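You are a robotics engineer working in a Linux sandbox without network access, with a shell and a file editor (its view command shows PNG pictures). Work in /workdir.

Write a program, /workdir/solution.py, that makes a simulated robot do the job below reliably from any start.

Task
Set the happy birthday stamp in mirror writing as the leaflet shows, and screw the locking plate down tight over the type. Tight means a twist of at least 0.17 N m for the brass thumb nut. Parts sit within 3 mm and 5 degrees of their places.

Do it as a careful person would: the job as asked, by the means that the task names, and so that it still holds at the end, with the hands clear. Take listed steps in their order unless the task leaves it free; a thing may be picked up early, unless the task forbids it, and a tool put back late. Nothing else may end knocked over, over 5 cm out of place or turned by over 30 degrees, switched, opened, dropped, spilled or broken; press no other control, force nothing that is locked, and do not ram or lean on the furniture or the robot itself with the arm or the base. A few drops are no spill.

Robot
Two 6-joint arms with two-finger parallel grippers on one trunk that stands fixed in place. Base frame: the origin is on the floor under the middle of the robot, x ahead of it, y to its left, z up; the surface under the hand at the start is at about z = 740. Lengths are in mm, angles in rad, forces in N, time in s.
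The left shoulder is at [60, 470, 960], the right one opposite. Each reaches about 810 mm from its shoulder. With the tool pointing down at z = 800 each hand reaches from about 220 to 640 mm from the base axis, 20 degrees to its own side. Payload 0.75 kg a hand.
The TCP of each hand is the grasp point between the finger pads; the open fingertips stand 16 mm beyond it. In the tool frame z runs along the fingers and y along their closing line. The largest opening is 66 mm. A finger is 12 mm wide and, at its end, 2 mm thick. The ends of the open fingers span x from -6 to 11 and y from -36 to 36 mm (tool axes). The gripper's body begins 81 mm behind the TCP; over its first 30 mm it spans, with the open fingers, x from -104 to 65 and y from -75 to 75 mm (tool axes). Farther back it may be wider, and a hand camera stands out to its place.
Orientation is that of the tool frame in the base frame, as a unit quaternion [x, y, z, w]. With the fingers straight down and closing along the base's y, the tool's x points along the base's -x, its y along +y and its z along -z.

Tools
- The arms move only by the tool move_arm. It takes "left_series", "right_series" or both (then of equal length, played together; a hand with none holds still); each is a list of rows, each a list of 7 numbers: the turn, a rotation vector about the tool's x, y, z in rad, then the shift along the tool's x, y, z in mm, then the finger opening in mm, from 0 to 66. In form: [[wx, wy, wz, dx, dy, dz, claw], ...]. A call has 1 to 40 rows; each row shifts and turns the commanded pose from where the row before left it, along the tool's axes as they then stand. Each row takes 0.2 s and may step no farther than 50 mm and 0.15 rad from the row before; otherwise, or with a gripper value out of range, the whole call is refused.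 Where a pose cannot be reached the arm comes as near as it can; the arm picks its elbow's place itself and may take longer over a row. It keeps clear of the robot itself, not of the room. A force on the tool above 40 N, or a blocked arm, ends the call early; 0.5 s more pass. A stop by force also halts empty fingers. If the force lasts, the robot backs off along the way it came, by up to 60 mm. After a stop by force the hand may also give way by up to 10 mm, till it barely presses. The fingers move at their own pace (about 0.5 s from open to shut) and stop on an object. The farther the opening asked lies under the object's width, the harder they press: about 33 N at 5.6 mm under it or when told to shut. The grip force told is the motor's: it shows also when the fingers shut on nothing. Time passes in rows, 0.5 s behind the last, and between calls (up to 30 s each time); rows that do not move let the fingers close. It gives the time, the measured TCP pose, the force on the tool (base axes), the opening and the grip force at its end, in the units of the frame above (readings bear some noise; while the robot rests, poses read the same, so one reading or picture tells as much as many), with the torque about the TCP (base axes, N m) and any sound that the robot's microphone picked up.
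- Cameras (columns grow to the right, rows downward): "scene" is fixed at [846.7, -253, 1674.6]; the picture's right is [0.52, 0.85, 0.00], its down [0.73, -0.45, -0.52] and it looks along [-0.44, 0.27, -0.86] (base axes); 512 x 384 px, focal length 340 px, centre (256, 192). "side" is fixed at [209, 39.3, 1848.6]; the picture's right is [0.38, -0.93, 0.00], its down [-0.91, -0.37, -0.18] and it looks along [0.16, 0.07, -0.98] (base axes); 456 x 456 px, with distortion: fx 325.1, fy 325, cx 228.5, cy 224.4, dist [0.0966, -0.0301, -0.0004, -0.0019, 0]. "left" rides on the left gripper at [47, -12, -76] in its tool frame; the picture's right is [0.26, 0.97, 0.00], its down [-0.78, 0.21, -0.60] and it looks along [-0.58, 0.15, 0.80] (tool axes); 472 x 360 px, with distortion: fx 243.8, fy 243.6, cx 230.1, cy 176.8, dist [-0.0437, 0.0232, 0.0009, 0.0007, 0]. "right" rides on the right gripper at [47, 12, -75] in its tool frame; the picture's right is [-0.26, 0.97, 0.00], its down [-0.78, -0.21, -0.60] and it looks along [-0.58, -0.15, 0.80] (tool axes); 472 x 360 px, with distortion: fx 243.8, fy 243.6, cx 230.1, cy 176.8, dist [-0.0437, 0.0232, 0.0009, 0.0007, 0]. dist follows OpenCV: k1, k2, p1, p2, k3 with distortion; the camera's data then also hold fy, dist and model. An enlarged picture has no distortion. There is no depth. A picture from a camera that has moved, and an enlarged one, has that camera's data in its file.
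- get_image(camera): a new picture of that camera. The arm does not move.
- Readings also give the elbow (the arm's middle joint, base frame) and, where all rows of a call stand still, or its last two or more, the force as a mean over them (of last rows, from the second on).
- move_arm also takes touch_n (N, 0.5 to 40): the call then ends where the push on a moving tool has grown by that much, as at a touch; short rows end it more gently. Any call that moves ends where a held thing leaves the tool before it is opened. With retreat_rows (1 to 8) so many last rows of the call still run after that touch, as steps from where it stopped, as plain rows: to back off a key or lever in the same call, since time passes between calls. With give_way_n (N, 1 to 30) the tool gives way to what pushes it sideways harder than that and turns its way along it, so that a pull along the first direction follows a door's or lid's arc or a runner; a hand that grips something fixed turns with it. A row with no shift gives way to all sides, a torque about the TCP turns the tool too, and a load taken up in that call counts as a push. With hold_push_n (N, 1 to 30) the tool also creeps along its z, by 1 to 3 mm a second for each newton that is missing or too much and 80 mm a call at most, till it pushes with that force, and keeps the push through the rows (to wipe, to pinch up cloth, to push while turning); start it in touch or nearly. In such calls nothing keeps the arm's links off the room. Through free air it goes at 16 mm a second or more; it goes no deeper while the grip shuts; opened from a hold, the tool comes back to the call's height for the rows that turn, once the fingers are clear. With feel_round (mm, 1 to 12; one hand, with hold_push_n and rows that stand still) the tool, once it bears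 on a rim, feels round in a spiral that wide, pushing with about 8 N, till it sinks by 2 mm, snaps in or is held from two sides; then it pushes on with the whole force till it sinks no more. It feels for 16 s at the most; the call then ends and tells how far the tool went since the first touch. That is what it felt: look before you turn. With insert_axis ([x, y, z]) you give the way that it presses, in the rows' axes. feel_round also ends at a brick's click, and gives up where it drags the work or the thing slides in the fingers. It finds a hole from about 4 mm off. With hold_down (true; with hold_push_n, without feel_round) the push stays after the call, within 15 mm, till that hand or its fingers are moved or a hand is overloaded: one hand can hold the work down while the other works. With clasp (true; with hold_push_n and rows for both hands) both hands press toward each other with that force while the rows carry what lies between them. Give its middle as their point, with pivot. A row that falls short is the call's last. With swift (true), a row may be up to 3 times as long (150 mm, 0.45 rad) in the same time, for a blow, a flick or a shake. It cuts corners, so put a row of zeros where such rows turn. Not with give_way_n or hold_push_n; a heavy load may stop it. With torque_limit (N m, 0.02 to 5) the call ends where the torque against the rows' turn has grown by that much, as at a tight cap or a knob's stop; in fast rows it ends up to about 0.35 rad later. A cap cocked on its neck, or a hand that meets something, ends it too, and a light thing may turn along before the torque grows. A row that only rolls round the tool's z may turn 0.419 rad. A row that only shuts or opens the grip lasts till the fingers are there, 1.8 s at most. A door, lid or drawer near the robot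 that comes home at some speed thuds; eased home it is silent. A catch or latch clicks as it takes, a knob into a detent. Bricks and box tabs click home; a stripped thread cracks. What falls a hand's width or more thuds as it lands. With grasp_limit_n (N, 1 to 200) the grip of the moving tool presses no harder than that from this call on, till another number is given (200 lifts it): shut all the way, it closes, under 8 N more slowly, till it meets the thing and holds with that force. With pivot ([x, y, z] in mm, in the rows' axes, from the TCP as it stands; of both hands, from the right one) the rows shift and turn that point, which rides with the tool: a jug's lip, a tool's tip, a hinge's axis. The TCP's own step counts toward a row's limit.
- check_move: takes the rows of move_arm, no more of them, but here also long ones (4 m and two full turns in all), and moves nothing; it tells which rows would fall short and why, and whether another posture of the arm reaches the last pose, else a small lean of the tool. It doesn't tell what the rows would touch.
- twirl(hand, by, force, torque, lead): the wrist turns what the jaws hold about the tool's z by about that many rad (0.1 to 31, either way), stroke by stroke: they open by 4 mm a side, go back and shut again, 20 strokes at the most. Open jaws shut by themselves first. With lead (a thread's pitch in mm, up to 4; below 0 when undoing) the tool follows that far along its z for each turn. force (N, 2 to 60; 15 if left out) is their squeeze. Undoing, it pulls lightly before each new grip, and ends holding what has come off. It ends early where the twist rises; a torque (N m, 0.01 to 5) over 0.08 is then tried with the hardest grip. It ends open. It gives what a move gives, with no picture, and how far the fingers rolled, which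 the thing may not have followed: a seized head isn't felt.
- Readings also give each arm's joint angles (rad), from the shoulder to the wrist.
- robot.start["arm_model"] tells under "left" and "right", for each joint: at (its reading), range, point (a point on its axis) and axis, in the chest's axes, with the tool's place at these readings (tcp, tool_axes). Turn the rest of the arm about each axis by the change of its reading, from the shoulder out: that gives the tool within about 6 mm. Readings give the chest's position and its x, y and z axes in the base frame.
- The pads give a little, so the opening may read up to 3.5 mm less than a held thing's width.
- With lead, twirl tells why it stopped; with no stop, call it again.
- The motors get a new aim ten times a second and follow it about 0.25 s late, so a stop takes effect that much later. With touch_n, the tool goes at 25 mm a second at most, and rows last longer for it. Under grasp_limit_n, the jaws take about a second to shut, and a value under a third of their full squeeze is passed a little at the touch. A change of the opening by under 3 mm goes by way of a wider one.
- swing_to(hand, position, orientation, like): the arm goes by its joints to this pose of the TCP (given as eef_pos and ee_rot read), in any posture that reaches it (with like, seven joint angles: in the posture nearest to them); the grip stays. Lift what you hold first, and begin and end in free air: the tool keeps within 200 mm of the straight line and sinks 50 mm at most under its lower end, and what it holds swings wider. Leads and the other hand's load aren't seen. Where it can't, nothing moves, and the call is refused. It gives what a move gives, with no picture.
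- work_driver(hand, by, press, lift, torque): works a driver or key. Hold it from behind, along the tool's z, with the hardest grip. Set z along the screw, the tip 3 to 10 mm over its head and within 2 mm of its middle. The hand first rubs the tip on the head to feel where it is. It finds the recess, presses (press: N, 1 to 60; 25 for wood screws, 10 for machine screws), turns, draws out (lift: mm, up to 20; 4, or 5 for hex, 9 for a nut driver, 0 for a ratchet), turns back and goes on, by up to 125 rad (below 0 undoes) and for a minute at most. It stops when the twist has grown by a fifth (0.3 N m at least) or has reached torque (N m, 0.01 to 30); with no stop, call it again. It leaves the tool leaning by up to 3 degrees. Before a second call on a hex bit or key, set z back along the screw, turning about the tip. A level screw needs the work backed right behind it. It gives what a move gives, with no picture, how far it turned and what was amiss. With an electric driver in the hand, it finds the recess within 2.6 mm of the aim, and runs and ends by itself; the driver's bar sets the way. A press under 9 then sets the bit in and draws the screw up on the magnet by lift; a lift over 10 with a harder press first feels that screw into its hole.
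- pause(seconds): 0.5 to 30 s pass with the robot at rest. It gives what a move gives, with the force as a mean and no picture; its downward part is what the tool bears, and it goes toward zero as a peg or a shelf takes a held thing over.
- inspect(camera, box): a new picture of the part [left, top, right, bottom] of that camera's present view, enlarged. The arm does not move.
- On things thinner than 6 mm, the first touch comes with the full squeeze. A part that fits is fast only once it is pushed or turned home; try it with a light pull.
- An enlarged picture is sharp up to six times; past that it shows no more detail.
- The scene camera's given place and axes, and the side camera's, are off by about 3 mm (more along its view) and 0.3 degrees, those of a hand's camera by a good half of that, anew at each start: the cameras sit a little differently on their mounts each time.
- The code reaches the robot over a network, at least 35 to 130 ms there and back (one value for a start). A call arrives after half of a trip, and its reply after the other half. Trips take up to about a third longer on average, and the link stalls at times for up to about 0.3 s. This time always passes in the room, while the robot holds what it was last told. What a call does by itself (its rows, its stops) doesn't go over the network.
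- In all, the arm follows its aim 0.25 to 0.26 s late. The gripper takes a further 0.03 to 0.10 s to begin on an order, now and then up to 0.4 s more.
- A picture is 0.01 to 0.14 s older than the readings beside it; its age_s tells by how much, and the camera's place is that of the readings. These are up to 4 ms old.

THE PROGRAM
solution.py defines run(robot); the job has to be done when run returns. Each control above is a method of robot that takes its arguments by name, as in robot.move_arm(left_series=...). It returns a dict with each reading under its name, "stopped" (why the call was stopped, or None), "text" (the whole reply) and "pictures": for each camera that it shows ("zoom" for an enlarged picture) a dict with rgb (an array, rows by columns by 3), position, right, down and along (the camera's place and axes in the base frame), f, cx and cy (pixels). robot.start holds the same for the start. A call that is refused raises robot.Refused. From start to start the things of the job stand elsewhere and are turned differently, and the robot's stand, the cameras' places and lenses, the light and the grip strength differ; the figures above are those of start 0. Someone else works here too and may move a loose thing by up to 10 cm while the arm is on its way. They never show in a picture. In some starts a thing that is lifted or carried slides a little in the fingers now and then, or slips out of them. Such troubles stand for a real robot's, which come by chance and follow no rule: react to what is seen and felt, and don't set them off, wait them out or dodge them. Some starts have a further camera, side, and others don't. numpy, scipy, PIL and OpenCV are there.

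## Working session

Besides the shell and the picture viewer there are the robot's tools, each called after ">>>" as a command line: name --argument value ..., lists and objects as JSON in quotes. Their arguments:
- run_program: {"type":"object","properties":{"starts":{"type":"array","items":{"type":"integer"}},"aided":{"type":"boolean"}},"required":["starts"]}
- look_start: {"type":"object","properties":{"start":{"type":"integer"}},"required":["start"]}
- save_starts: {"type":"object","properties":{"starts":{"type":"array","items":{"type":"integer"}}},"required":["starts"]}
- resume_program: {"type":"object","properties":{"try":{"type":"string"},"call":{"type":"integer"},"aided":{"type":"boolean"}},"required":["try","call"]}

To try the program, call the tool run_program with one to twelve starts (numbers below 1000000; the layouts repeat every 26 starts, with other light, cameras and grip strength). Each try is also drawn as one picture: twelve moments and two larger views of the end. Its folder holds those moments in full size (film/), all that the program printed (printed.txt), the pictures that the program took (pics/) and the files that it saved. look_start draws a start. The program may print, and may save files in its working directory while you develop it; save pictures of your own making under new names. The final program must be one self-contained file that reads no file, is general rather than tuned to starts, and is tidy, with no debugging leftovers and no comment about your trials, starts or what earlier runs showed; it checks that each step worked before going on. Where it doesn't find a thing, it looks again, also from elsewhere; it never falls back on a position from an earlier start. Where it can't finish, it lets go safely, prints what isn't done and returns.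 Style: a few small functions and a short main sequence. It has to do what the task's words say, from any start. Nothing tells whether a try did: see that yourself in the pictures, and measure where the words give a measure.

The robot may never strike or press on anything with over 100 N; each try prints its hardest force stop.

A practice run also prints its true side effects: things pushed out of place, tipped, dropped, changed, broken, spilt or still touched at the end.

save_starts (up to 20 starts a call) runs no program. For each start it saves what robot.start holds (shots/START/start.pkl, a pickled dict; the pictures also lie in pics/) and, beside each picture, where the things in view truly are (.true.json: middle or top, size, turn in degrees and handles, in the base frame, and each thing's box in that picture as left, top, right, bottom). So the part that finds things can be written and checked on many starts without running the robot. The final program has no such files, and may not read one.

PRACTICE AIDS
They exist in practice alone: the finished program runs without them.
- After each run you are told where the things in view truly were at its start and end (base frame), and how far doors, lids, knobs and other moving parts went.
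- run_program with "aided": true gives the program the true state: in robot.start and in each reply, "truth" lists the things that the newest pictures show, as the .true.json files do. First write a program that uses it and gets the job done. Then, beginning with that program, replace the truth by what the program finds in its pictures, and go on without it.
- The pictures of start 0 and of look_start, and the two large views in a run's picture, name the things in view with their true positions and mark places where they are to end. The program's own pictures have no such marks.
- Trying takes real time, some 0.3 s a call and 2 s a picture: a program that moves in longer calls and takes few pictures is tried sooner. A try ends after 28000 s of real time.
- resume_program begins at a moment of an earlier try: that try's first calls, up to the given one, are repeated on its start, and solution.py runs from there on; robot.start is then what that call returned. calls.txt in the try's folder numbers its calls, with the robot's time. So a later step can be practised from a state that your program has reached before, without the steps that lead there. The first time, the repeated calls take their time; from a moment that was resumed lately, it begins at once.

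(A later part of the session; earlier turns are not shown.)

```bash
cd /workdir; cat src/g_world.py src/h_plan.py
```

```text
# ---------------------------------------------------------------- what lies where

class Thing:
    def __init__(self, shape, pose, name=None):
        self.shape, self.pose, self.name, self.score, self.tries = shape, pose, name, 0, 0

    def middle(self):
        return apply(self.pose, self.shape.middle)

    def corners(self):
        return apply(self.pose, self.shape.corners)


class Relief:
    """The height of what stands on the table, on a 1 mm grid: as it is, and widened by 2, 6 and 20 mm."""

    def __init__(self, solids):
        height = np.full((1600, 1100), TABLE, "i2")
        for corners in sorted(solids, key=lambda corners: corners[:, 2].max()):
            hull = cv2.convexHull(np.round((corners[:, :2] + [0, 800]) * 8).astype("i4"))
            cv2.fillConvexPoly(height, hull, round(corners[:, 2].max()), shift=3)
        self.maps = [cv2.dilate(height, np.ones((2 * margin + 1,) * 2)) for margin in (0, 2, 5, 20)]

    def depth(self, points, margin):
        """How deep the deepest of the points is in it."""
        column, row = np.moveaxis(np.clip(points[..., :2] + [0.5, 800.5], 0, [1099, 1599]).astype(int), -1, 0)
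        return (self.maps[margin][row, column] - points[..., 2]).max(-1)


class Bench:
    """All that is known of the work: loose `things`, parts `placed` in the holder, and `doubts`, where something may lie."""

    def __init__(self, robot):
        self.robot, self.arms = robot, [Arm(robot, name) for name in ("right", "left")]
        self.arms[1].partner, self.arms[0].partner = self.arms
        self.things, self.placed, self.doubts, self.failures = [], [], [], []
        self.load, self.stamp, self.known = None, HOLDER, 0
        self.holder = self.board = self.leaflet = self.battens = self.lost = self.origin = None

    def place(self, parts):
        self.placed, self.stamp = parts, stamp_with([part for part in parts if part.shape is not NUT])

    def count(self):
        """How many of the types and nuts are accounted for."""
        return min(sum(thing.shape is not PLATE for thing in self.things + self.placed), len(POCKETS) + len(STUDS))

    def ground(self, point):
        if (abs(apply(inv(self.holder), point)[:2]) < (127, 34)).all():
            return BOARD + (NUT_SEAT if any(part.shape is PLATE for part in self.placed) else RIM)
        return BOARD if (abs(apply(inv(self.board), point)[:2]) < (160, 340)).all() else TABLE

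    def relief(self, without=None):
        solids = [corners_of([(0, -700, 0), (190, 700, 850)]), apply(self.board, WORK_BOARD.corners)]
        solids += [apply(self.leaflet, corners_of([(x, -215, 0), (x + 9, 215, 0)])) for x in range(0, 297, 9)]
        solids += [apply(self.battens, corners_of([(x - 6, -44, -8), (x + 6, 44, 0)])) for x in (-90, 90)]
        for thing in [Thing(self.stamp, self.holder)] + [t for t in self.things if t is not without]:
            solids += list(thing.corners().reshape(-1, 8, 3))
        return Relief(solids)

    def park(self, but=None):
        for arm in self.arms:
            if arm is not but and not arm.parked:
                self.fly(arm, arm.home())
                arm.parked = True

    def travel(self, arm, pose, claw=None):
        """Takes a hand to a pose in free air; the other arm goes home first."""
        self.park(arm)
        self.fly(arm, pose, claw)

    def fly(self, arm, pose, claw=None):
        """Moves an arm by its joints, lifted over all that is in the way."""
        relief, points, clearance = self.relief(), hand_points(np.array([22.0]), 22)[0], 18
        if self.load and self.load[0] is arm:
            shape = self.load[1].shape
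            points = np.r_[points, apply(self.load[1].pose, np.r_[shape.points, shape.corners])]
            clearance = 35 if shape is PLATE else clearance
        end = arm.solutions(pose[None])[0][0]
        path = np.linspace(arm.joints, end, 2 + int(abs(end - arm.joints).max() / 0.08))
        for joints in path:
            for _ in range(4):
                hand = apply(arm.chain(joints + arm.offset)[0], points)
                lack = max(relief.depth(hand, 3) + clearance, BOARD + 45 - hand[:, 2].min())
                joints[1] -= max(lack, 0) / norm(hand[0, :2] - arm.shoulder[:2])
        arm.follow([*path, end], claw)

    def look_at(self, arm, point, zoom):
        """A hand's picture, in which the holder and what is in it block the sight."""
        view = arm.look(point, zoom)
        view.blocks = [(self.holder, self.stamp.boxes)]
        return view

    def update(self, thing, view, score, pose):
        score += view.focal / norm(pose[:3, 3] - view.pose[:3, 3]) / 10
        if thing.shape is TYPE:
            sure, name, turned = read_glyph(view, pose)
            if sure > 0.62 and abs(turned[:3, 0] @ pose[:3, 0]) > 0.5:
                thing.name, thing.pose, thing.score = name, turned, score
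                return
            if thing.name and pose[:3, 0] @ thing.pose[:3, 0] < 0:
                pose = pose @ spin(Z * np.pi)
        if score > thing.score:
            thing.pose, thing.score = pose, score

    def is_solid(self, view, shape, pose):
        """False for what only seems to lie on the holder: an upended or faceless type, a thing sunk in it or one that it shows through."""
        middle, (holder, boxes) = apply(pose, shape.middle), view.blocks[0]
        if self.ground(middle) <= BOARD:
            return True
        if shape is TYPE and (pose[2, 2] < -0.55 or pose[2, 2] > 0.9 and read_glyph(view, pose)[0] < 0.62):
            return False
        core = apply(inv(holder) @ pose, shape.middle + np.outer((-0.25, 0, 0.25), np.ptp(shape.corners, axis=0) * Z))
        if ((boxes[:, None, 0] - 3.5 < core) & (core < boxes[:, None, 1] + 3.5)).all(-1).any():
            return False
        k, pixels, along, _ = self.stamp.seen(view, holder)
        outline = cv2.convexHull(view.project(middle + 0.75 * (apply(pose, shape.corners) - middle)).astype("f4"))
        behind = [i for i, pixel in enumerate(pixels) if cv2.pointPolygonTest(outline, tuple(pixel), False) > 0]
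        return len(behind) < 3 or nearest_edges(view, pixels[behind], along[behind], 1.5, self.stamp.signed[k[behind]])[2].mean() < 0.4

    def enter(self, view, pixel, witness=None):
        """Enters the type or nut near a pixel, if there is one, and masks it. An unclear one needs a `witness` picture."""
        point = view.on_level(pixel, BOARD + 10)
        sight = view.pose[:3, 3] - point
        if apply(inv(self.board), point)[0] < -215 or sight[2] < 0.45 * norm(sight) or not view.clear(pixel[None])[0]:
            return False
        found = [(score, pose, shape) for score, pose, shape in identify(view, pixel, self.ground(point))[:6] if score > 0.25]
        if witness:
            found = [(*cross_check(shape, pose, view, witness, self.ground), shape) for _, pose, shape in found]
            say("  witness", *[f"{s:.2f} {'N' if h is NUT else 'T'}{np.degrees(np.arccos(p[2, 2])):.0f}" for s, p, h in found if s], point.round())
        found = [(score, pose, shape) for score, pose, shape in found if score > (0.4 if witness else 0.3) and self.is_solid(view, shape, pose)]
        if not found:
            return False
        score, pose, shape = best(found)
        middle = apply(pose, shape.middle)
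        if any(norm(middle - apply(self.holder, part.middle())) < 12 for part in self.placed):
            return False
        clear = score > 0.42 and self.ground(middle) <= BOARD or shape is TYPE and read_glyph(view, pose)[0] > 0.62
        if witness or clear and not leans(pose):
            near = [t for t in self.things if t.shape is shape and norm((t.middle() - middle)[:2]) < 13]
            if not near:
                near = [Thing(shape, pose, "nut" if shape is NUT else None)]
                self.things += near
            self.update(near[0], view, score, pose)
        else:
            self.doubts.append(middle)
        view.cover(shape, pose, 1.2)
        return True

    def observe(self, view):
        """Enters the types and nuts that a picture shows beside the large things."""
        scale, tried = view.focal / norm(view.on_level(view.size / 2, BOARD) - view.pose[:3, 3]), []
        for _ in range(2):
            clear = view.open.copy()
            for shape, pose in [(self.stamp, self.holder), (LEAFLET, self.leaflet @ shift(12, 0, 0)), (PLATE, self.battens)]:
                view.hide(apply(pose, shape.corners * [1.03, 1.1 if shape is not LEAFLET else 1, 1]))
            spots = [spot for spot in view.spots(min(scale, 3))[:12] if all(norm(spot - other) > 3 * scale for other in tried)]
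            view.open, tried = clear, tried + spots
            if not sum(self.enter(view, spot) for spot in spots):
                break
        note("observe", view, [(t.shape, t.pose) for t in self.things])

    def view_from_above(self, point, distance, zoom, yaw=0.0, slant=0, aside=0):
        """A picture of a place by the nearer hand, or None if neither gets there."""
        for arm in sorted(self.arms, key=lambda arm: norm(arm.shoulder - point)):
            pose = arm.vantage(point - rot(Z * yaw) @ Y * aside * arm.side, distance, yaw, slant)
            if pose is not None:
                self.travel(arm, pose, None if self.load else 10 if aside else 66)
                return self.look_at(arm, point, zoom)
        return None

    def visit(self, point, yaw=0.0):
        view = self.view_from_above(point, 300, 2.4, yaw)
        if view:
            self.observe(view)

    def examine(self, points, yaw=0.0):
        """Looks from two sides for what lies at some places near each other."""
        views = [self.view_from_above(np.mean(points, 0), 230, 2.2, yaw, 0, aside) for aside in (0, 105)]
        if all(views):
            for view in views:
                view.blocks = []
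                holder = fit(self.stamp, view, self.holder, (2, 2, 1, 0.008, 0.008, 0.02), (4, 3, 2, 2))[1]
                view.blocks = [(holder, self.stamp.boxes)]
                for part in self.placed:
                    if part.shape is not PLATE:
                        view.cover(part.shape, holder @ part.pose, 0.5)
            for point in points:
                self.enter(views[0], views[0].project(point), views[1])
            for view in views:
                note("examine", view, [(t.shape, t.pose) for t in self.things])

    def comb(self, pose, height):
        """Looks for a part that lies on or against the holder or the plate."""
        for x in (-64, 64):
            places = itertools.product(range(x - 56, x + 57, 28), (-42, -14, 14, 42), [height])
            self.examine(apply(pose, list(places)), heading(pose) % np.pi - np.pi / 2)

    def clear_doubts(self, yaw=0.0):
        examined = []
        while self.doubts:
            point = self.doubts.pop()
            if all(norm((point - other)[:2]) > 18 for other in examined + [thing.middle() for thing in self.things]):
                examined.append(point)
                say("doubt", point.round())
                self.examine([point], yaw)

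    def look_round(self, done):
        """Looks at more and more places, from where a part was last seen outward, until `done()`."""
        lost = np.r_[self.lost[:2], BOARD + 15]
        tiles = sorted(self.tiles(), key=lambda tile: norm(tile - lost))
        looks = [(self.visit, point) for point in [lost] + tiles] + [(self.visit, tile + (45, 60, 0), 1.2) for tile in tiles]
        soon = len(looks) if self.count() >= self.known else 1 if self.ground(lost) > BOARD else 6
        looks.insert(soon, (self.comb, self.holder, RIM + 5))
        looks.insert(max(soon, 8), (self.comb, self.battens, 10))
        for k, (look, *place) in enumerate(looks):
            self.clear_doubts(1.2 * (k > len(tiles) + 3))
            if done():
                return
            say("look round", look.__name__)
            look(*place)

    def locate(self, shape, guess, name):
        """Looks from several sides for the holder or the plate, which is no longer where it was."""
        for yaw, span in ((0, 40), (1.2, 180), (-1.2, 180)):
            view = self.view_from_above(np.r_[guess[:2, 3], BOARD + 15], 320, 1.2, yaw)
            if view:
                view.blocks, heights = (view.blocks, (8, 0, PLATE_SEAT, 44)) if shape is PLATE else ([], (0,))
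                yaws = np.degrees(heading(guess)) + np.arange(-span, span, 2.5)
                score, seen = best(anywhere(shape, view, np.r_[guess[:2, 3], BOARD + up], yaws, 130) for up in heights)
                note("locate", view, [(shape, seen)], score)
                say("locate", name, score, deg(seen))
                if score > 0.4:
                    return fit(shape, view, seen, (6, 6, 6, 0.05, 0.05, 0.05))[1]
        raise GaveUp(f"the {name} is not to be seen")

    def tiles(self):
        """Places that cover the table, in an order that is quick to go through."""
        return [apply(self.board, (x, side * y, 15)) for side in (-1, 1) for i, y in enumerate((410, 245, 80))
                for x in (-145, -25, 95, 215)[::(-1) ** i]]


# ---------------------------------------------------------------- grasps and plans

HOVER, PLATE_HOVER = 42, 64
FINGER_POINTS = np.array([(x, side, side * k, 16 - up, 2 + 0.29 * min(up, 64)) for up in np.r_[0:30:2.5, 30:96:8]
                          for x in np.linspace(-4 - 0.16 * up, 7.5 + 0.27 * up, 4) for side in (1, -1) for k in (0, 0.5, 1)])
BODY_POINTS = np.array([(x, y, z) for x in np.linspace(-104, 65, 14) for y in np.linspace(-75, 75, 13) for z in (-77, -125)
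                        if z > -100 or abs(y) == 75 or x in (-104, 65)] + circle(45, -200, n=8))


def opening(width, play):
    return np.minimum(width + 2 * np.minimum(play, width + 1), 66)


def hand_points(widths, play):
    """Points on the hand, for each width, while the fingers open from it by `play` a side."""
    x, side, share, z, thick = FINGER_POINTS.T
    y = side * (widths[:, None] / 2 - 0.6) + share * ((opening(widths, play) - widths)[:, None] / 2 + 0.3 + thick)
    fingers = np.stack(np.broadcast_arrays(x, y, z), -1)
    return np.concatenate([fingers, np.broadcast_to(BODY_POINTS, (len(widths), *BODY_POINTS.shape))], 1)


class Grasps:
    """Ways to hold a thing: the tool's pose on it, its width there, a cost, and a further cost for fitting it so."""

    def __init__(self, entries):
        point, closing, approach, depth, along, self.widths, self.costs, self.final = map(np.array, zip(*entries))
        self.poses = np.array([frame(np.c_[np.cross(c, a), c, a], p) @ shift(-x, 0, d - 16)
                               for p, c, a, d, x in zip(point, closing, approach, depth, along)])


def leaning(closing, degrees):
    return rot(closing * rad(degrees)) @ -Z


def tip_depth(reach, degrees):
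    """How far the tips go past a point if their lower corner is to be `reach` below it."""
    return (reach - 5.75 * abs(np.sin(rad(degrees)))) / abs(np.cos(rad(degrees)))


GRASPS = {
    TYPE: Grasps([(23 * Z, c, leaning(c, a), depth, 2.2 + x, 14 + abs(c[1]), (8 - depth) / 4 + abs(x) / 10,
                   (a / 20) ** 2 + max(0, a - 5) / 2 if c[1] and abs(a) <= 40 and depth > 4 else np.inf)
                  for c in (X, -X, Y, -Y) for a in range(-170, 181, 10) if c[0] or abs(a) <= 130 for depth in (8, 5, 2)
                  for x in ((0, -2, 2) if c[1] and abs(a) <= 30 else (0,))]
                 + [(16.6 * Z, c, rot(Z * rad(a)) @ X, depth, 2.2, 33.3, 4 - depth / 4, np.inf)
                    for c in (Z, -Z) for a in range(0, 360, 15) for depth in (5, 2)]),
    NUT: Grasps([(9 * Z, c, leaning(c, a), np.clip(tip_depth(6.5 if abs(a) < 90 else 3.5, a), 1, 7), 0.0, 24.4, 0,
                  (a / 4) ** 2 if abs(a) <= 20 else np.inf)
                 for c in np.array(circle(1, 0, n=24)) for a in np.outer((1, -1), (0, 10, 20, 30, 42, 55, 80, 125, 140, 170)).flat]),
    PLATE: Grasps([((x, 0, 2), c, leaning(c, a), tip_depth(6.3, a), 1.7, 58, 0, (x / 6) ** 2 + max(0, -a))
                   for c in (Y, -Y) for a in range(-50, 51, 5) for x in range(-30, 31, 10)]
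                  + [((x, y, 2), roll @ c, roll @ leaning(c, a), tip_depth(5.5, a), 1.7, 5.3, 2, np.inf)
                     for y in (27, -27) for roll in (rot(-X * np.sign(y) * rad(r)) for r in (12, 18, 24))
                     for c in (Y, -Y) for a in range(-30, 31, 10) for x in (0, 30, -30, 55, -55)])}

SIDEWAYS = {TYPE: [rot(rad(tilt)) for tilt in (90 * Y, -90 * Y, 98 * X, -98 * X)], NUT: [rot(90 * rad(way)) for way in circle(1, 0, n=12)]}


def backed(tool):
    """The pose from which a tool comes in along its fingers."""
    return tool @ shift(0, 0, HOVER / tool[2, 2])


def strain(bench, relief, tools, widths, play):
    """For each arm, the cost of bringing the hand to each of the poses and opening it there: reach, lean and clearance."""
    tilt, roll = np.arccos(np.clip(-tools[:, 2, 2], -1, 1)), np.arcsin(np.clip(tools[:, 2, 1], -1, 1))
    room = np.array([np.minimum(*(arm.solutions(shift(0, 0, up) @ tools)[1] for up in (0, HOVER))) for arm in bench.arms])
    costs = np.where((room > 2) & (tilt < 1.1) & (abs(roll) < 0.45), np.maximum(25 - room, 0) ** 2 / 150, np.inf)
    k = np.flatnonzero(np.isfinite(costs).any(0))
    points = hand_points(widths[k], play) @ tools[k, :3, :3].transpose(0, 2, 1) + tools[k, None, :3, 3]
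    hit, close, near = (relief.depth(points, margin) for margin in range(3))
    costs[:, k] += 30 * np.clip(hit, 0, 4) + 2 * np.clip(close + 1, 0, 1.5) + 0.4 * np.clip(near + 2.5, 0, 2.5)
    body, back = points[:, len(FINGER_POINTS):], tools[k, None, :3, 2] * HOVER / tools[k, 2, 2, None, None]
    costs[:, k[np.maximum(relief.depth(body, 2), relief.depth(body + back, 3)) > 0]] = np.inf
    for failed in bench.failures:
        costs += 8 * (norm((tools - failed) * [60, 60, 60, 1], axis=(1, 2)) < 30)
    return costs + (tilt / 0.5) ** 2 + (roll / 0.15) ** 2


def rate(bench, relief, shape, pose, play, slack=0):
    """The cost of each grasp, for each arm, on a thing at a pose, and the tool's poses; `slack` turns these by some degrees."""
    grasps = GRASPS[shape]
    tools = pose @ grasps.poses
    tips, turn = tools[:, :3, 3] + 12 * tools[:, :3, 2], spin(Z * rad(slack))
    tools = turn @ tools
    tools[:, :3, 3] += tips - apply(turn, tips)
    return strain(bench, relief, tools, grasps.widths, play) + grasps.costs + (slack / 8) ** 2, tools


def standing(shape, turn, point):
    """A thing's pose with its middle over a point and its lowest corner at that point's height."""
    return frame(turn, point - Z * ((shape.corners - shape.middle) @ turn[2]).min()) @ shift(*-shape.middle)


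def free_spots(bench, relief):
    """Free places on the board: the best for both arms, and for each of them."""
    grid = apply(bench.board, [(x, y, 0) for x in range(-130, 131, 10) for y in range(-310, 311, 10)])
    ring = np.array(circle(14, 0) + circle(26, 10))
    grid = grid[relief.depth(grid[:, None] + ring * [0.3, 0.3, 0], 3) < 1]
    crowd = 25 * (relief.depth(grid[:, None] + ring * [1, 1, 0] + 12 * Z, 3) > 0)
    spans = np.array([norm(grid[:, :2] - arm.shoulder[:2], axis=1) for arm in bench.arms])
    spots = []
    for cost in (spans.max(0), spans.max(0), *np.maximum(spans, 440)):
        taken = sum(1000 * (norm(grid - spot, axis=1) < 45) for spot in spots)
        spots.append(grid[np.argmin(cost + crowd + taken + spans.max(0) / 20)])
    return spots


def plan(bench, thing, goals):
    """The next move that brings a thing toward one of the goals, or upright if there is none.

    Gives cost, arm, the tool's pose for taking it, the grasp's number, where to put it, and whether that is a goal.
    """
    relief, shape = bench.relief(thing), thing.shape
    lowest = min(thing.corners(), key=lambda corner: corner[2])
    drop = bench.ground(lowest) - lowest[2] if shape is not PLATE else 0
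    drop *= abs(drop) < 12
    ways = [rate(bench, relief, shape, shift(0, 0, drop) @ thing.pose, 10, slack) for slack in (0, 12, -12, 24, -24)[:1 if shape is PLATE else 5]]
    here = np.min([costs for costs, _ in ways], 0)
    stops = [(goal, rate(bench, relief, shape, goal, 5.5)[0] + GRASPS[shape].final, 0) for goal in goals]

    def cheapest(costs, stops):
        return min(((costs + there).min() + rest, i) for i, (_, there, rest) in enumerate(stops)) if stops else (0, 0)

    def waypoints():
        if shape is PLATE:
            poses = [bench.battens @ shift(x, y, 0) @ spin(Z * yaw) for x, y, yaw in
                     itertools.product((-15, 0, 15), (-17, 0, 17), (-0.33, -0.22, -0.11, 0, 0.11, 0.22, 0.33))]
            yield [pose for pose in poses if relief.depth(apply(pose, PLATE.points), 2) < 2], 13
            return
        sideways = max(SIDEWAYS[shape], key=lambda flat: flat[2] @ thing.pose[2, :3])
        for turn, enough in (np.eye(3), 16), (sideways, 60), (rot(X * np.pi), 200):
            yield [standing(shape, rot(Z * yaw) @ turn, spot) for spot in free_spots(bench, relief)
                   for yaw in rad(np.arange(0, 360, 30))], enough

    for poses, enough in waypoints():
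        if stops and cheapest(here, stops)[0] < enough:
            break
        ratings = [rate(bench, relief, shape, pose, 8)[0] for pose in poses]
        stops += [(pose, costs, 8 + cheapest(costs, stops)[0]) for pose, costs in zip(poses, ratings)]
    cost, i = cheapest(here, stops)
    arm, k = np.unravel_index(np.argmin(here + stops[i][1]), here.shape)
    tools = min(ways, key=lambda way: way[0][arm, k])[1]
    return cost, bench.arms[arm], shift(0, 0, -drop) @ tools[k], k, stops[i][0], i < len(goals)


def resting_place(bench, wanted):
    """Where to set the load down as it really sits in the fingers: the pose to bring it to, and the one it will settle in."""
    arm, load = bench.load
    relief, shape, hinge = bench.relief(), load.shape, load.pose[1, :3]
    places = [(0, wanted[:3, :3], apply(wanted, shape.middle) * [1, 1, 0] + BOARD * Z)]
    turns = [(4, wanted[:3, :3])] + [(40, turn) for turn in SIDEWAYS[shape]]
    places += [(cost, rot(Z * yaw) @ turn, spot) for spot in free_spots(bench, relief) for cost, turn in turns
               for yaw in rad(np.arange(0, 360, 30))]
    costs, poses, settled = zip(*[(cost + abs(lean) / 2, standing(shape, turn @ rot(hinge * rad(lean)), spot), standing(shape, turn, spot))
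                                  for cost, turn, spot in places for lean in (0, 7, -7, 14, -14)])
    costs += strain(bench, relief, np.array(poses) @ inv(load.pose), np.full(len(poses), arm.gap + 1), 8)[bench.arms.index(arm)]
    say("  rest", np.argmin(costs), costs.min())
    return poses[np.argmin(costs)], settled[np.argmin(costs)]
```

```bash
cd /workdir; cat src/i_skills.py
```

```text
# ---------------------------------------------------------------- taking and putting

def refit(shape, view, pose, reach, spread):
    """A thing up to `reach` mm from where it is expected: how well it is seen, and its pose."""
    scale = view.focal / norm(pose[:3, 3] - view.pose[:3, 3])
    found = [fit(shape, view, start, spread) for start in [pose] + search(shape, view, [pose], 4 * round(reach * scale / 4), 4, 1)]
    return best(found if shape is PLATE else [(likeness(shape, view, pose), pose) for _, pose in found])


def settle(arm, pose, claw=None):
    """Moves the tool straight to a pose and takes out what is left sideways with the wrist."""
    for _ in range(2):
        arm.line(pose, claw)
        tip = apply(arm.pose, 12 * Z)
        miss = apply(pose, 12 * Z) - tip
        say("  settle", miss)
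        if abs(miss[2]) < 2:
            break
        if abs(miss[2]) > 5:
            arm.resync()
    if norm(miss[:2]) > 1.3:
        arm.play([arm.aim + arm.trim(tip, miss)])


def check_load(bench, view, loose=False):
    """Measures how the load sits in the fingers, more freely if it may sit `loose`; False if it is gone."""
    arm, load = bench.load
    if arm.gap < 8:
        say("  GONE", arm.gap)
        back = (bench.lost - arm.pose[:3, 3])[:2]
        bench.load, bench.lost = None, np.r_[arm.pose[:2, 3] + back / max(1, norm(back) / 30), BOARD]
        return False
    bench.lost = arm.pose[:3, 3]
    pose, axes, pivot = arm.pose @ load.pose, arm.pose[:3, :3], arm.pose @ shift(2, 0, 12)
    if load.shape is TYPE:
        view.hide(apply(pose, corners_of([(-9, -8, 8), (9, 8, 34)])), False)

    def rated(score, seen):
        sure, name, _ = read_glyph(view, seen, [load.name]) if load.name in STROKES else (0, None, None)
        return score * (min(1, sure / 0.62) if name else 1), seen

    spread = (2, 1, 2, 0.012, 0.015, 0.012) if loose else (0.4, 0.3, 0.4, 0.006, 0.012, 0.006)
    score, seen = rated(*fit(load.shape, view, pose, spread, axes=axes))
    if score < 0.45 or loose:
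        angles = np.arange(-24, 25, 1.5 if load.shape is PLATE else 4) if score < 0.45 else [0]
        poses = [pivot @ spin(Y * angle) @ inv(pivot) @ pose for angle in rad(angles)]
        poses = search(load.shape, view, poses, 32, 4, 4)
        other = best(rated(*fit(load.shape, view, p, (3, 3, 3, 0.012, 0.04, 0.012), axes=axes)) for p in poses)
        if other[0] > max(score + 0.1 * (not loose), 0.5) and abs((other[1] - pose)[:3, 3] @ axes[:, 1]) < 3:
            score, seen = other
    say("  held", score, deg(inv(pose) @ seen), arm.gap)
    if score > 0.4:
        load.pose = inv(arm.pose) @ seen
    return True


def look_again(bench, arm, thing, pose):
    """Checks from close by that a thing is at a pose, and enters it as it is seen. False if it is not there."""
    view = bench.look_at(arm, apply(pose, thing.shape.middle), 1 if thing.shape is PLATE else 1.5)
    score, seen = refit(thing.shape, view, pose, 12, (8, 8, 6, 0.04, 0.04, 0.1))
    note("hover", view, [(thing.shape, seen)], score)
    say("  hover", score, deg(inv(pose) @ seen))
    bench.things = [other for other in bench.things if other is not thing]
    there = score > (0.23 if leans(pose) else 0.35)
    if there:
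        thing.score = 0
        bench.update(thing, view, score, seen)
    elif thing.shape is PLATE:
        thing.pose = bench.locate(PLATE, pose, "plate")
    else:
        bench.observe(view)
        return False
    bench.things.append(thing)
    return there


def free_neighbour(bench, thing):
    """The type or nut that stands close beside a thing, if there is one; one in the holder counts as loose from now on."""
    seated = {Thing(TYPE, bench.holder @ part.pose, part.name): part for part in bench.placed if part.shape is TYPE}
    others = [t for t in [*bench.things, *seated] if t is not thing and t.shape is not PLATE and norm(t.middle() - thing.middle()) < 38]
    other = min(others, key=lambda t: norm(t.middle() - thing.middle()), default=None)
    if other in seated:
        bench.place([part for part in bench.placed if part is not seated[other]])
        bench.things.append(other)
    return other


def pick(bench, thing, goals, may_clear=True):
    """Takes a thing, or what is in its way. Gives where it is to go and whether that is a goal; None if the hand stays empty."""
    for _ in range(4):
        cost, arm, tool, k, destination, final = plan(bench, thing, goals)
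        say("plan", thing.name, thing.middle().round(), arm.name, cost, final, "tilt", np.degrees(np.arccos(-tool[2, 2])), k)
        cramp = strain(bench, bench.relief(thing), tool[None], GRASPS[thing.shape].widths[[k]], 10).min() if cost > 35 else 0
        other = cramp > 35 and may_clear and thing.shape is not PLATE and free_neighbour(bench, thing)
        if other:
            return pick(bench, other, [], False)
        if cramp > 110 or not np.isfinite(cost):
            bench.things.remove(thing)
            return None
        bench.travel(arm, backed(tool), 66)
        before, name = thing.pose, thing.name
        if not look_again(bench, arm, thing, before) or thing.name != name:
            return None
        change = untwist(inv(before) @ thing.pose)
        tool = thing.pose @ inv(before) @ tool
        if norm(change[:3]) < 10 and norm(change[3:]) < 0.12 and arm.solve(tool, 0) is not None:
            break
    grasps, lying, bench.origin = GRASPS[thing.shape], thing.pose, thing.pose
    width, grasp = grasps.widths[k], grasps.poses[k]
    if thing.shape is PLATE:
        settle(arm, shift(0, 0, 10) @ tool)
    settle(arm, tool, opening(width, 9.5))
    arm.grip(0)
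    if abs(arm.gap + 1 - width) > 2.5:
        say("  missed", arm.gap)
        bench.failures.append(tool)
        arm.grip(opening(width, 9.5))
        arm.line(backed(arm.pose))
        bench.things.remove(thing)
        return None
    held, grip = inv(arm.pose) @ lying, apply(grasp, (2, 0, 10))
    turn = rot(np.cross(held[:3, :3] @ grasp[:3, 1], Y)) @ held[:3, :3]
    thing.pose, bench.load = frame(turn, apply(held, grip) * [1, 0, 1]) @ shift(*-grip), (arm, thing)
    if thing.shape is not PLATE or final:
        arm.line(shift(0, 0, PLATE_HOVER if thing.shape is PLATE else HOVER) @ arm.pose)
        view = bench.look_at(arm, apply(arm.pose, 16 * Z), 1 if thing.shape is PLATE else 2)
        kept = check_load(bench, view, True)
        note("lifted", view, [(thing.shape, arm.pose @ thing.pose)])
        if not kept:
            thing.pose = lying
            return None
    bench.things.remove(thing)
    return destination, final


def let_go(arm, play):
    """Opens the fingers by `play` a side and draws the hand back."""
    arm.grip(min(66, arm.gap + 2 * play + 1.2))
    arm.line(backed(arm.pose))


def put_down(bench, pose):
    """Sets the load down, or slides the plate on its battens, and looks how it lies."""
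    arm, load = bench.load
    pose, settled = (pose, pose) if load.shape is PLATE else resting_place(bench, pose)
    if load.shape is not PLATE or norm((arm.pose @ load.pose - pose)[:3, 3]) > 60:
        bench.travel(arm, shift(0, 0, HOVER) @ pose @ inv(load.pose))
        if not check_load(bench, bench.look_at(arm, apply(arm.pose, 16 * Z), 2)):
            return
        if load.shape is not PLATE:
            pose, settled = resting_place(bench, settled)
            if norm((arm.pose @ load.pose - pose)[:2, 3]) > 20:
                bench.travel(arm, shift(0, 0, HOVER) @ pose @ inv(load.pose))
    arm.line(shift(0, 0, 1.5 if load.shape is PLATE else -3) @ pose @ inv(load.pose), pace=12)
    say("  put", deg(inv(pose) @ arm.pose @ load.pose))
    load.pose, bench.load, bench.lost = settled, None, settled[:3, 3]
    let_go(arm, 8)
    arm.grip(66)
    look_again(bench, arm, load, settled)


# ---------------------------------------------------------------- fitting parts to the holder

def track_holder(bench, view, point, anew=False, turn=1.5):
    """Measures the holder, which may have shifted, or turned about a point by some degrees. False if it is not seen.

    `anew` means that it has been out of sight, so that it may be far off.
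    """
    stamp, old, lift = bench.stamp, bench.holder, 1.5 if anew else 0.7
    poses = [shift(*point) @ spin(Z * angle) @ shift(*-point) @ old for angle in rad(np.arange(-turn, turn + 0.1, 1.5))]
    poses = [old] + glide(stamp, view, poses, 8, 8, 1, 4) + (glide(stamp, view, [old], 105, 12, 1.5, 3) if anew else [])
    found = [fit(stamp, view, pose, (2, 2, lift, 0.008, 0.008, 0.02), (4, 3, 2, 2)) for pose in poses]

    def moved(pose):
        return apply(pose @ inv(old), point) - point

    score, holder = max(found, key=lambda f: evidence(stamp, view, f[1]) - min(0.6 * norm(moved(f[1])), 8) - (moved(f[1])[2] / lift) ** 2)
    say("  holder", score, deg(inv(old) @ holder))
    if score < 0.35 or norm(moved(holder)) > 11:
        return False
    bench.holder = level(holder, holder[2, 3])
    return True


def relocate(bench):
    bench.holder = level(bench.locate(bench.stamp, bench.holder, "holder"), BOARD)


def view_holder(bench, x, slant=0):
    """Measures the holder afresh in a picture from above of the place `x` along it, and gives that picture."""
    for _ in range(3):
        point = apply(bench.holder, (x, 0, 30))
        view = bench.view_from_above(point, 190, 1.5, heading(bench.holder) % np.pi - np.pi / 2, slant)
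        if view:
            view.blocks = []
            seen = track_holder(bench, view, point, True, 6)
            view.blocks = [(bench.holder, bench.stamp.boxes)]
            note("above", view, [(bench.stamp, bench.holder)])
            if seen:
                return view
        relocate(bench)
    raise GaveUp("the holder is not to be seen")


def sight(bench, goal, zoom, anew=False):
    """Takes a picture and gives the load's pose relative to its goal, or None if the load or the holder is gone."""
    arm, load = bench.load
    view = bench.look_at(arm, apply(arm.pose, 30 * Z), zoom)
    if not check_load(bench, view, anew):
        return None
    pose, view.blocks = arm.pose @ load.pose, []
    view.cover(load.shape, pose, 0.8)
    seen = track_holder(bench, view, pose[:3, 3], anew)
    say("   load", deg(inv(bench.holder @ goal) @ pose))
    note("sight", view, [(load.shape, pose), (bench.stamp, bench.holder)], 0, arm.name, arm.joints, arm.aim, goal)
    return untwist(inv(bench.holder @ goal) @ pose) if seen else None


def over(bench, goal, height, aside=0):
    """The tool's pose that holds the load above its goal."""
    return bench.holder @ shift(aside, 0, height) @ goal @ inv(bench.load[1].pose)


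def arrive(bench, goal, height, zoom, aside=0):
    """Brings the load above its goal and gives its offset from it; looks for the holder if that has been moved."""
    arm = bench.load[0]
    for _ in range(3):
        bench.travel(arm, over(bench, goal, height, aside))
        offset = sight(bench, goal, zoom, True)
        if offset is not None or not bench.load:
            return offset
        relocate(bench)
    return None


def press_in(bench, goal, offset, entry, depth, radius, sway=0.0):
    """Lowers the load, now at `offset` from its goal, to the height `entry` and works it `depth` down from there."""
    arm, load = bench.load
    foot = (arm.pose @ load.pose)[:3, 3]
    arm.wiggle_down(foot, apply(bench.holder @ goal, entry * Z) - foot, -offset[5] * (load.shape is not NUT), depth, radius, sway)


def insert(bench, goal):
    """Lowers the held type into its pocket, steering by the hand's camera. True if it is in."""
    arm, entry, pressed, inside = bench.load[0], RIM - FLOOR, 0, 0
    aside = 3 * np.sign([goal[0, 3] - t.pose[0, 3] for t in bench.placed if norm(t.pose[:3, 3] - goal[:3, 3]) < 20]).sum()
    offset = arrive(bench, goal, HOVER + 2, 1.2, aside)
    for _ in range(12):
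        if offset is None:
            return False
        if offset[2] < 3.5 and norm(offset[:2]) < 2.2:
            if offset[2] < 1.8 or inside:
                return True
            press_in(bench, goal, offset, offset[2], 4, 1.2)
            inside += 1
        elif offset[2] > entry + 7 or norm(offset[:2]) > 4.5 or pressed % 2:
            if offset[2] < entry + 3:
                arm.line(over(bench, goal, entry + 14, aside / 2))
            arm.line(over(bench, goal, entry + 3.5, aside / 3))
            pressed += pressed % 2
        else:
            press_in(bench, goal, offset, entry, 5, 2.4 + 0.2 * pressed, 0.004 * pressed)
            pressed += 1
        offset = sight(bench, goal, 1.6)
    return False


def line_up(bench, goal, height):
    """Steers the load by the wrist till the shoulder alone would sink it to `height` over its goal. Gives its offset."""
    arm, load = bench.load
    for k in range(8):
        offset = sight(bench, goal, 1.1)
        if offset is None:
            return None
        foot = (arm.pose @ load.pose)[:3, 3]
        miss = apply(bench.holder @ goal, height * Z) - foot
        change = arm.trim(foot, miss, -offset[5], -miss[2]) * [0, 0, 0, 1, 1, 1]
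        step = arm.rates(foot) @ change
        say("  line", step[:3] @ bench.holder[:3, :3], step[5] * 1000)
        if (abs(np.r_[step[:3] @ bench.holder[:3, :2], step[5]]) < np.array([0.9, 0.5, 0.006]) * (1 + k / 6)).all():
            break
        arm.nudge(change)
    return offset


def lay_plate(bench, goal):
    """Lowers the held plate over the types and studs; lifts it and begins anew where it sticks. True if it is down."""
    arm, load = bench.load
    offset, gate = arrive(bench, goal, PLATE_HOVER, 1.1), TYPE_TOP - 2 - goal[2, 3]
    for _ in range(6):
        if offset is None:
            return False
        lowering = np.eye(6)[1] / -arm.rates((arm.pose @ load.pose)[:3, 3])[2, 1]
        arm.follow([arm.solutions(over(bench, goal, gate)[None])[0][0] - 10 * lowering], pace=15)
        arm.nudge(np.zeros(6))
        offset = line_up(bench, goal, gate)
        if offset is None:
            return False
        ease, stuck = arm.aim - arm.joints, 0
        arm.nudge(lowering * (offset[2] - gate + 2), 5)
        offset = sight(bench, goal, 1.1)
        while offset is not None and offset[2] > 2.5 and stuck < (3 if norm(offset[:2]) < 3.5 else 1):
            height, through = offset[2], offset[2] + goal[2, 3] < STUD_TOP - 4
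            press_in(bench, goal, offset, height, height + 2 if through else 6, 1.3 + 0.4 * stuck, 0.006 + 0.002 * stuck)
            arm.relax(ease)
            offset = sight(bench, goal, 1.1)
            stuck = stuck + 1 if offset is not None and offset[2] > height - 2 else 0
        if offset is None or offset[2] < 4.5:
            return offset is not None
        arm.line(shift(0, 0, gate + 22 - offset[2]) @ arm.pose)
        offset = sight(bench, goal, 1.1, True)
    return False


def start_nut(bench, goal):
    """Puts the held nut on a stud. True if it has slipped over the stud's end."""
    arm, pressed = bench.load[0], 0
    offset = arrive(bench, goal, 25, 1.3)
    for _ in range(12):
        if offset is None:
            return False
        if offset[2] < -3.5 and norm(offset[:2]) < 4.5:
            return True
        if offset[2] > 7 or norm(offset[:2]) > 4 or pressed % 2:
            if offset[2] < 3:
                arm.line(shift(0, 0, 14) @ arm.pose)
            arm.line(over(bench, goal, 4))
            pressed += pressed % 2
        else:
            press_in(bench, goal, offset, 0, 5, 1.8 + 0.2 * pressed)
            pressed += 1
        offset = sight(bench, goal, 1.3)
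    return False


# ---------------------------------------------------------------- screwing

def see_nut(bench, arm, x, height):
    """Looks at the nut on the stud at `x`, expected at a height. Gives its pose, or None if it is not there."""
    stud = bench.holder @ shift(x, 0, height)
    view = arm.look(stud[:3, 3], 1.2)
    score, nut = refit(NUT, view, stud, 9, (3, 3, 3, 0.02, 0.02, 0.01))
    view.cover(NUT, nut, 1)
    tracked = track_holder(bench, view, stud[:3, 3], turn=9)
    note("nut", view, [(NUT, nut), (bench.stamp, bench.holder)], score)
    say("  nut", score, deg(inv(bench.holder) @ nut), deg(inv(arm.pose) @ nut)[:3])
    if score < 0.3 or tracked and norm((nut - bench.holder @ shift(x, 0, 0))[:2, 3]) > 7:
        return None
    return nut


def centre_on_nut(bench, arm, x, height):
    """Brings the open fingers round the nut, just clear of the plate. Gives the nut's height, or None if it is not seen."""
    for attempt in range(7):
        nut = see_nut(bench, arm, x, height)
        if nut is not None:
            height, tip = np.clip((inv(bench.holder) @ nut)[2, 3], NUT_SEAT, STUD_TOP), apply(arm.pose, 12 * Z)
            miss = apply(nut, 7 * Z) - tip
            if norm(miss[:2]) < 4.5 and abs(miss[2]) < 9:
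                deep = -3 - attempt / 4 < miss[2] < 1.8 + attempt / 2 + np.clip(height - NUT_SEAT - 1.5, 0, 3)
                arm.nudge(arm.trim(tip, miss * (norm(miss[:2]) > 1.2), 0, -miss[2] * (miss[2] < -1.5 or not deep)))
                if deep:
                    return height
                continue
        point = apply(bench.holder, (x, 0, height + 7)) if nut is None else tip + miss
        tool = frame(rot(np.cross(arm.pose[:3, 2], -Z)) @ arm.pose[:3, :3], point) @ shift(0, 0, -12)
        arm.line(shift(0, 0, 18) @ arm.pose, 46)
        arm.line(shift(0, 0, 18) @ tool)
        if nut is not None:
            settle(arm, tool, 40)
    return None


def run_down(bench, arm, x):
    """Spins the nut down its stud, nearly a turn at a stroke, until it meets the plate. False if there is no nut."""
    height, met = STUD_TOP - 7, 0
    arm.roll(2.75, 0.4, 0, torque_limit=0.08)
    for _ in range(20):
        arm.roll(-2.75, 0.4, 40)
        height = centre_on_nut(bench, arm, x, height)
        if height is None:
            return False
        stopped = arm.roll(2.75, 0.4 if height > NUT_SEAT + 3 else 0.145, 0, torque_limit=0.07)["stopped"]
        met = met + 1 if stopped else 0
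        say("  stroke", arm.rolled(), arm.gap, arm.torque)
        if met and height < NUT_SEAT + 1.5 * met:
            return True
    raise GaveUp("a nut does not run down its stud")


def grip_stud(bench, arm, x, upright):
    """Takes hold of a stud or the nut on it; if `upright`, with the tool vertical and its slim side toward the other stud."""
    pose, grasps = shift(x, 0, NUT_SEAT + (0.8 if upright else 2)), GRASPS[NUT]
    for _ in range(3):
        costs, tools = rate(bench, bench.relief(), NUT, bench.holder @ pose, 8)
        costs = costs[bench.arms.index(arm)] + (10 * grasps.final + 100 * np.sign(x) * grasps.poses[:, 0, 0] if upright else 0)
        k = np.argmin(costs)
        if not np.isfinite(costs[k]):
            raise GaveUp("a stud is out of reach")
        bench.fly(arm, backed(tools[k]), 66)
        if track_holder(bench, arm.look(apply(bench.holder, pose[:3, 3]), 1.1), tools[k][:3, 3], True, 6):
            settle(arm, bench.holder @ pose @ grasps.poses[k], 42)
            arm.grip(0)
            say("  stud", arm.name, arm.gap, arm.rolled(), k)
            if arm.gap > (20 if upright else 3):
                return
            let_go(arm, 20)
        elif not any(other.gap < 30 for other in bench.arms):
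            relocate(bench)
    raise GaveUp("a stud could not be gripped")


def tighten(bench, arm, x, start):
    """Turns a nut on, from a fresh grip at each stroke, until its twist stops the hand. True if it gave no more."""
    for stroke in range(14):
        arm.roll(start, 0.4, 40)
        if centre_on_nut(bench, arm, x, NUT_SEAT) is None:
            raise GaveUp("a nut is not to be seen on its stud")
        arm.grip(0)
        begin, gap = arm.rolled(), arm.gap
        reply = arm.roll(start + STROKE, 0.1, 0, torque_limit=TWIST)
        say("  twist", arm.name, stroke, gap, arm.gap, arm.rolled() - begin, reply[arm.name + "_wrist_torque"][2], bool(reply["stopped"]))
        if "torque" in (reply["stopped"] or ""):
            return stroke == 0 and min(gap, arm.gap) > 21 and arm.rolled() - begin < 0.45
    return False
```

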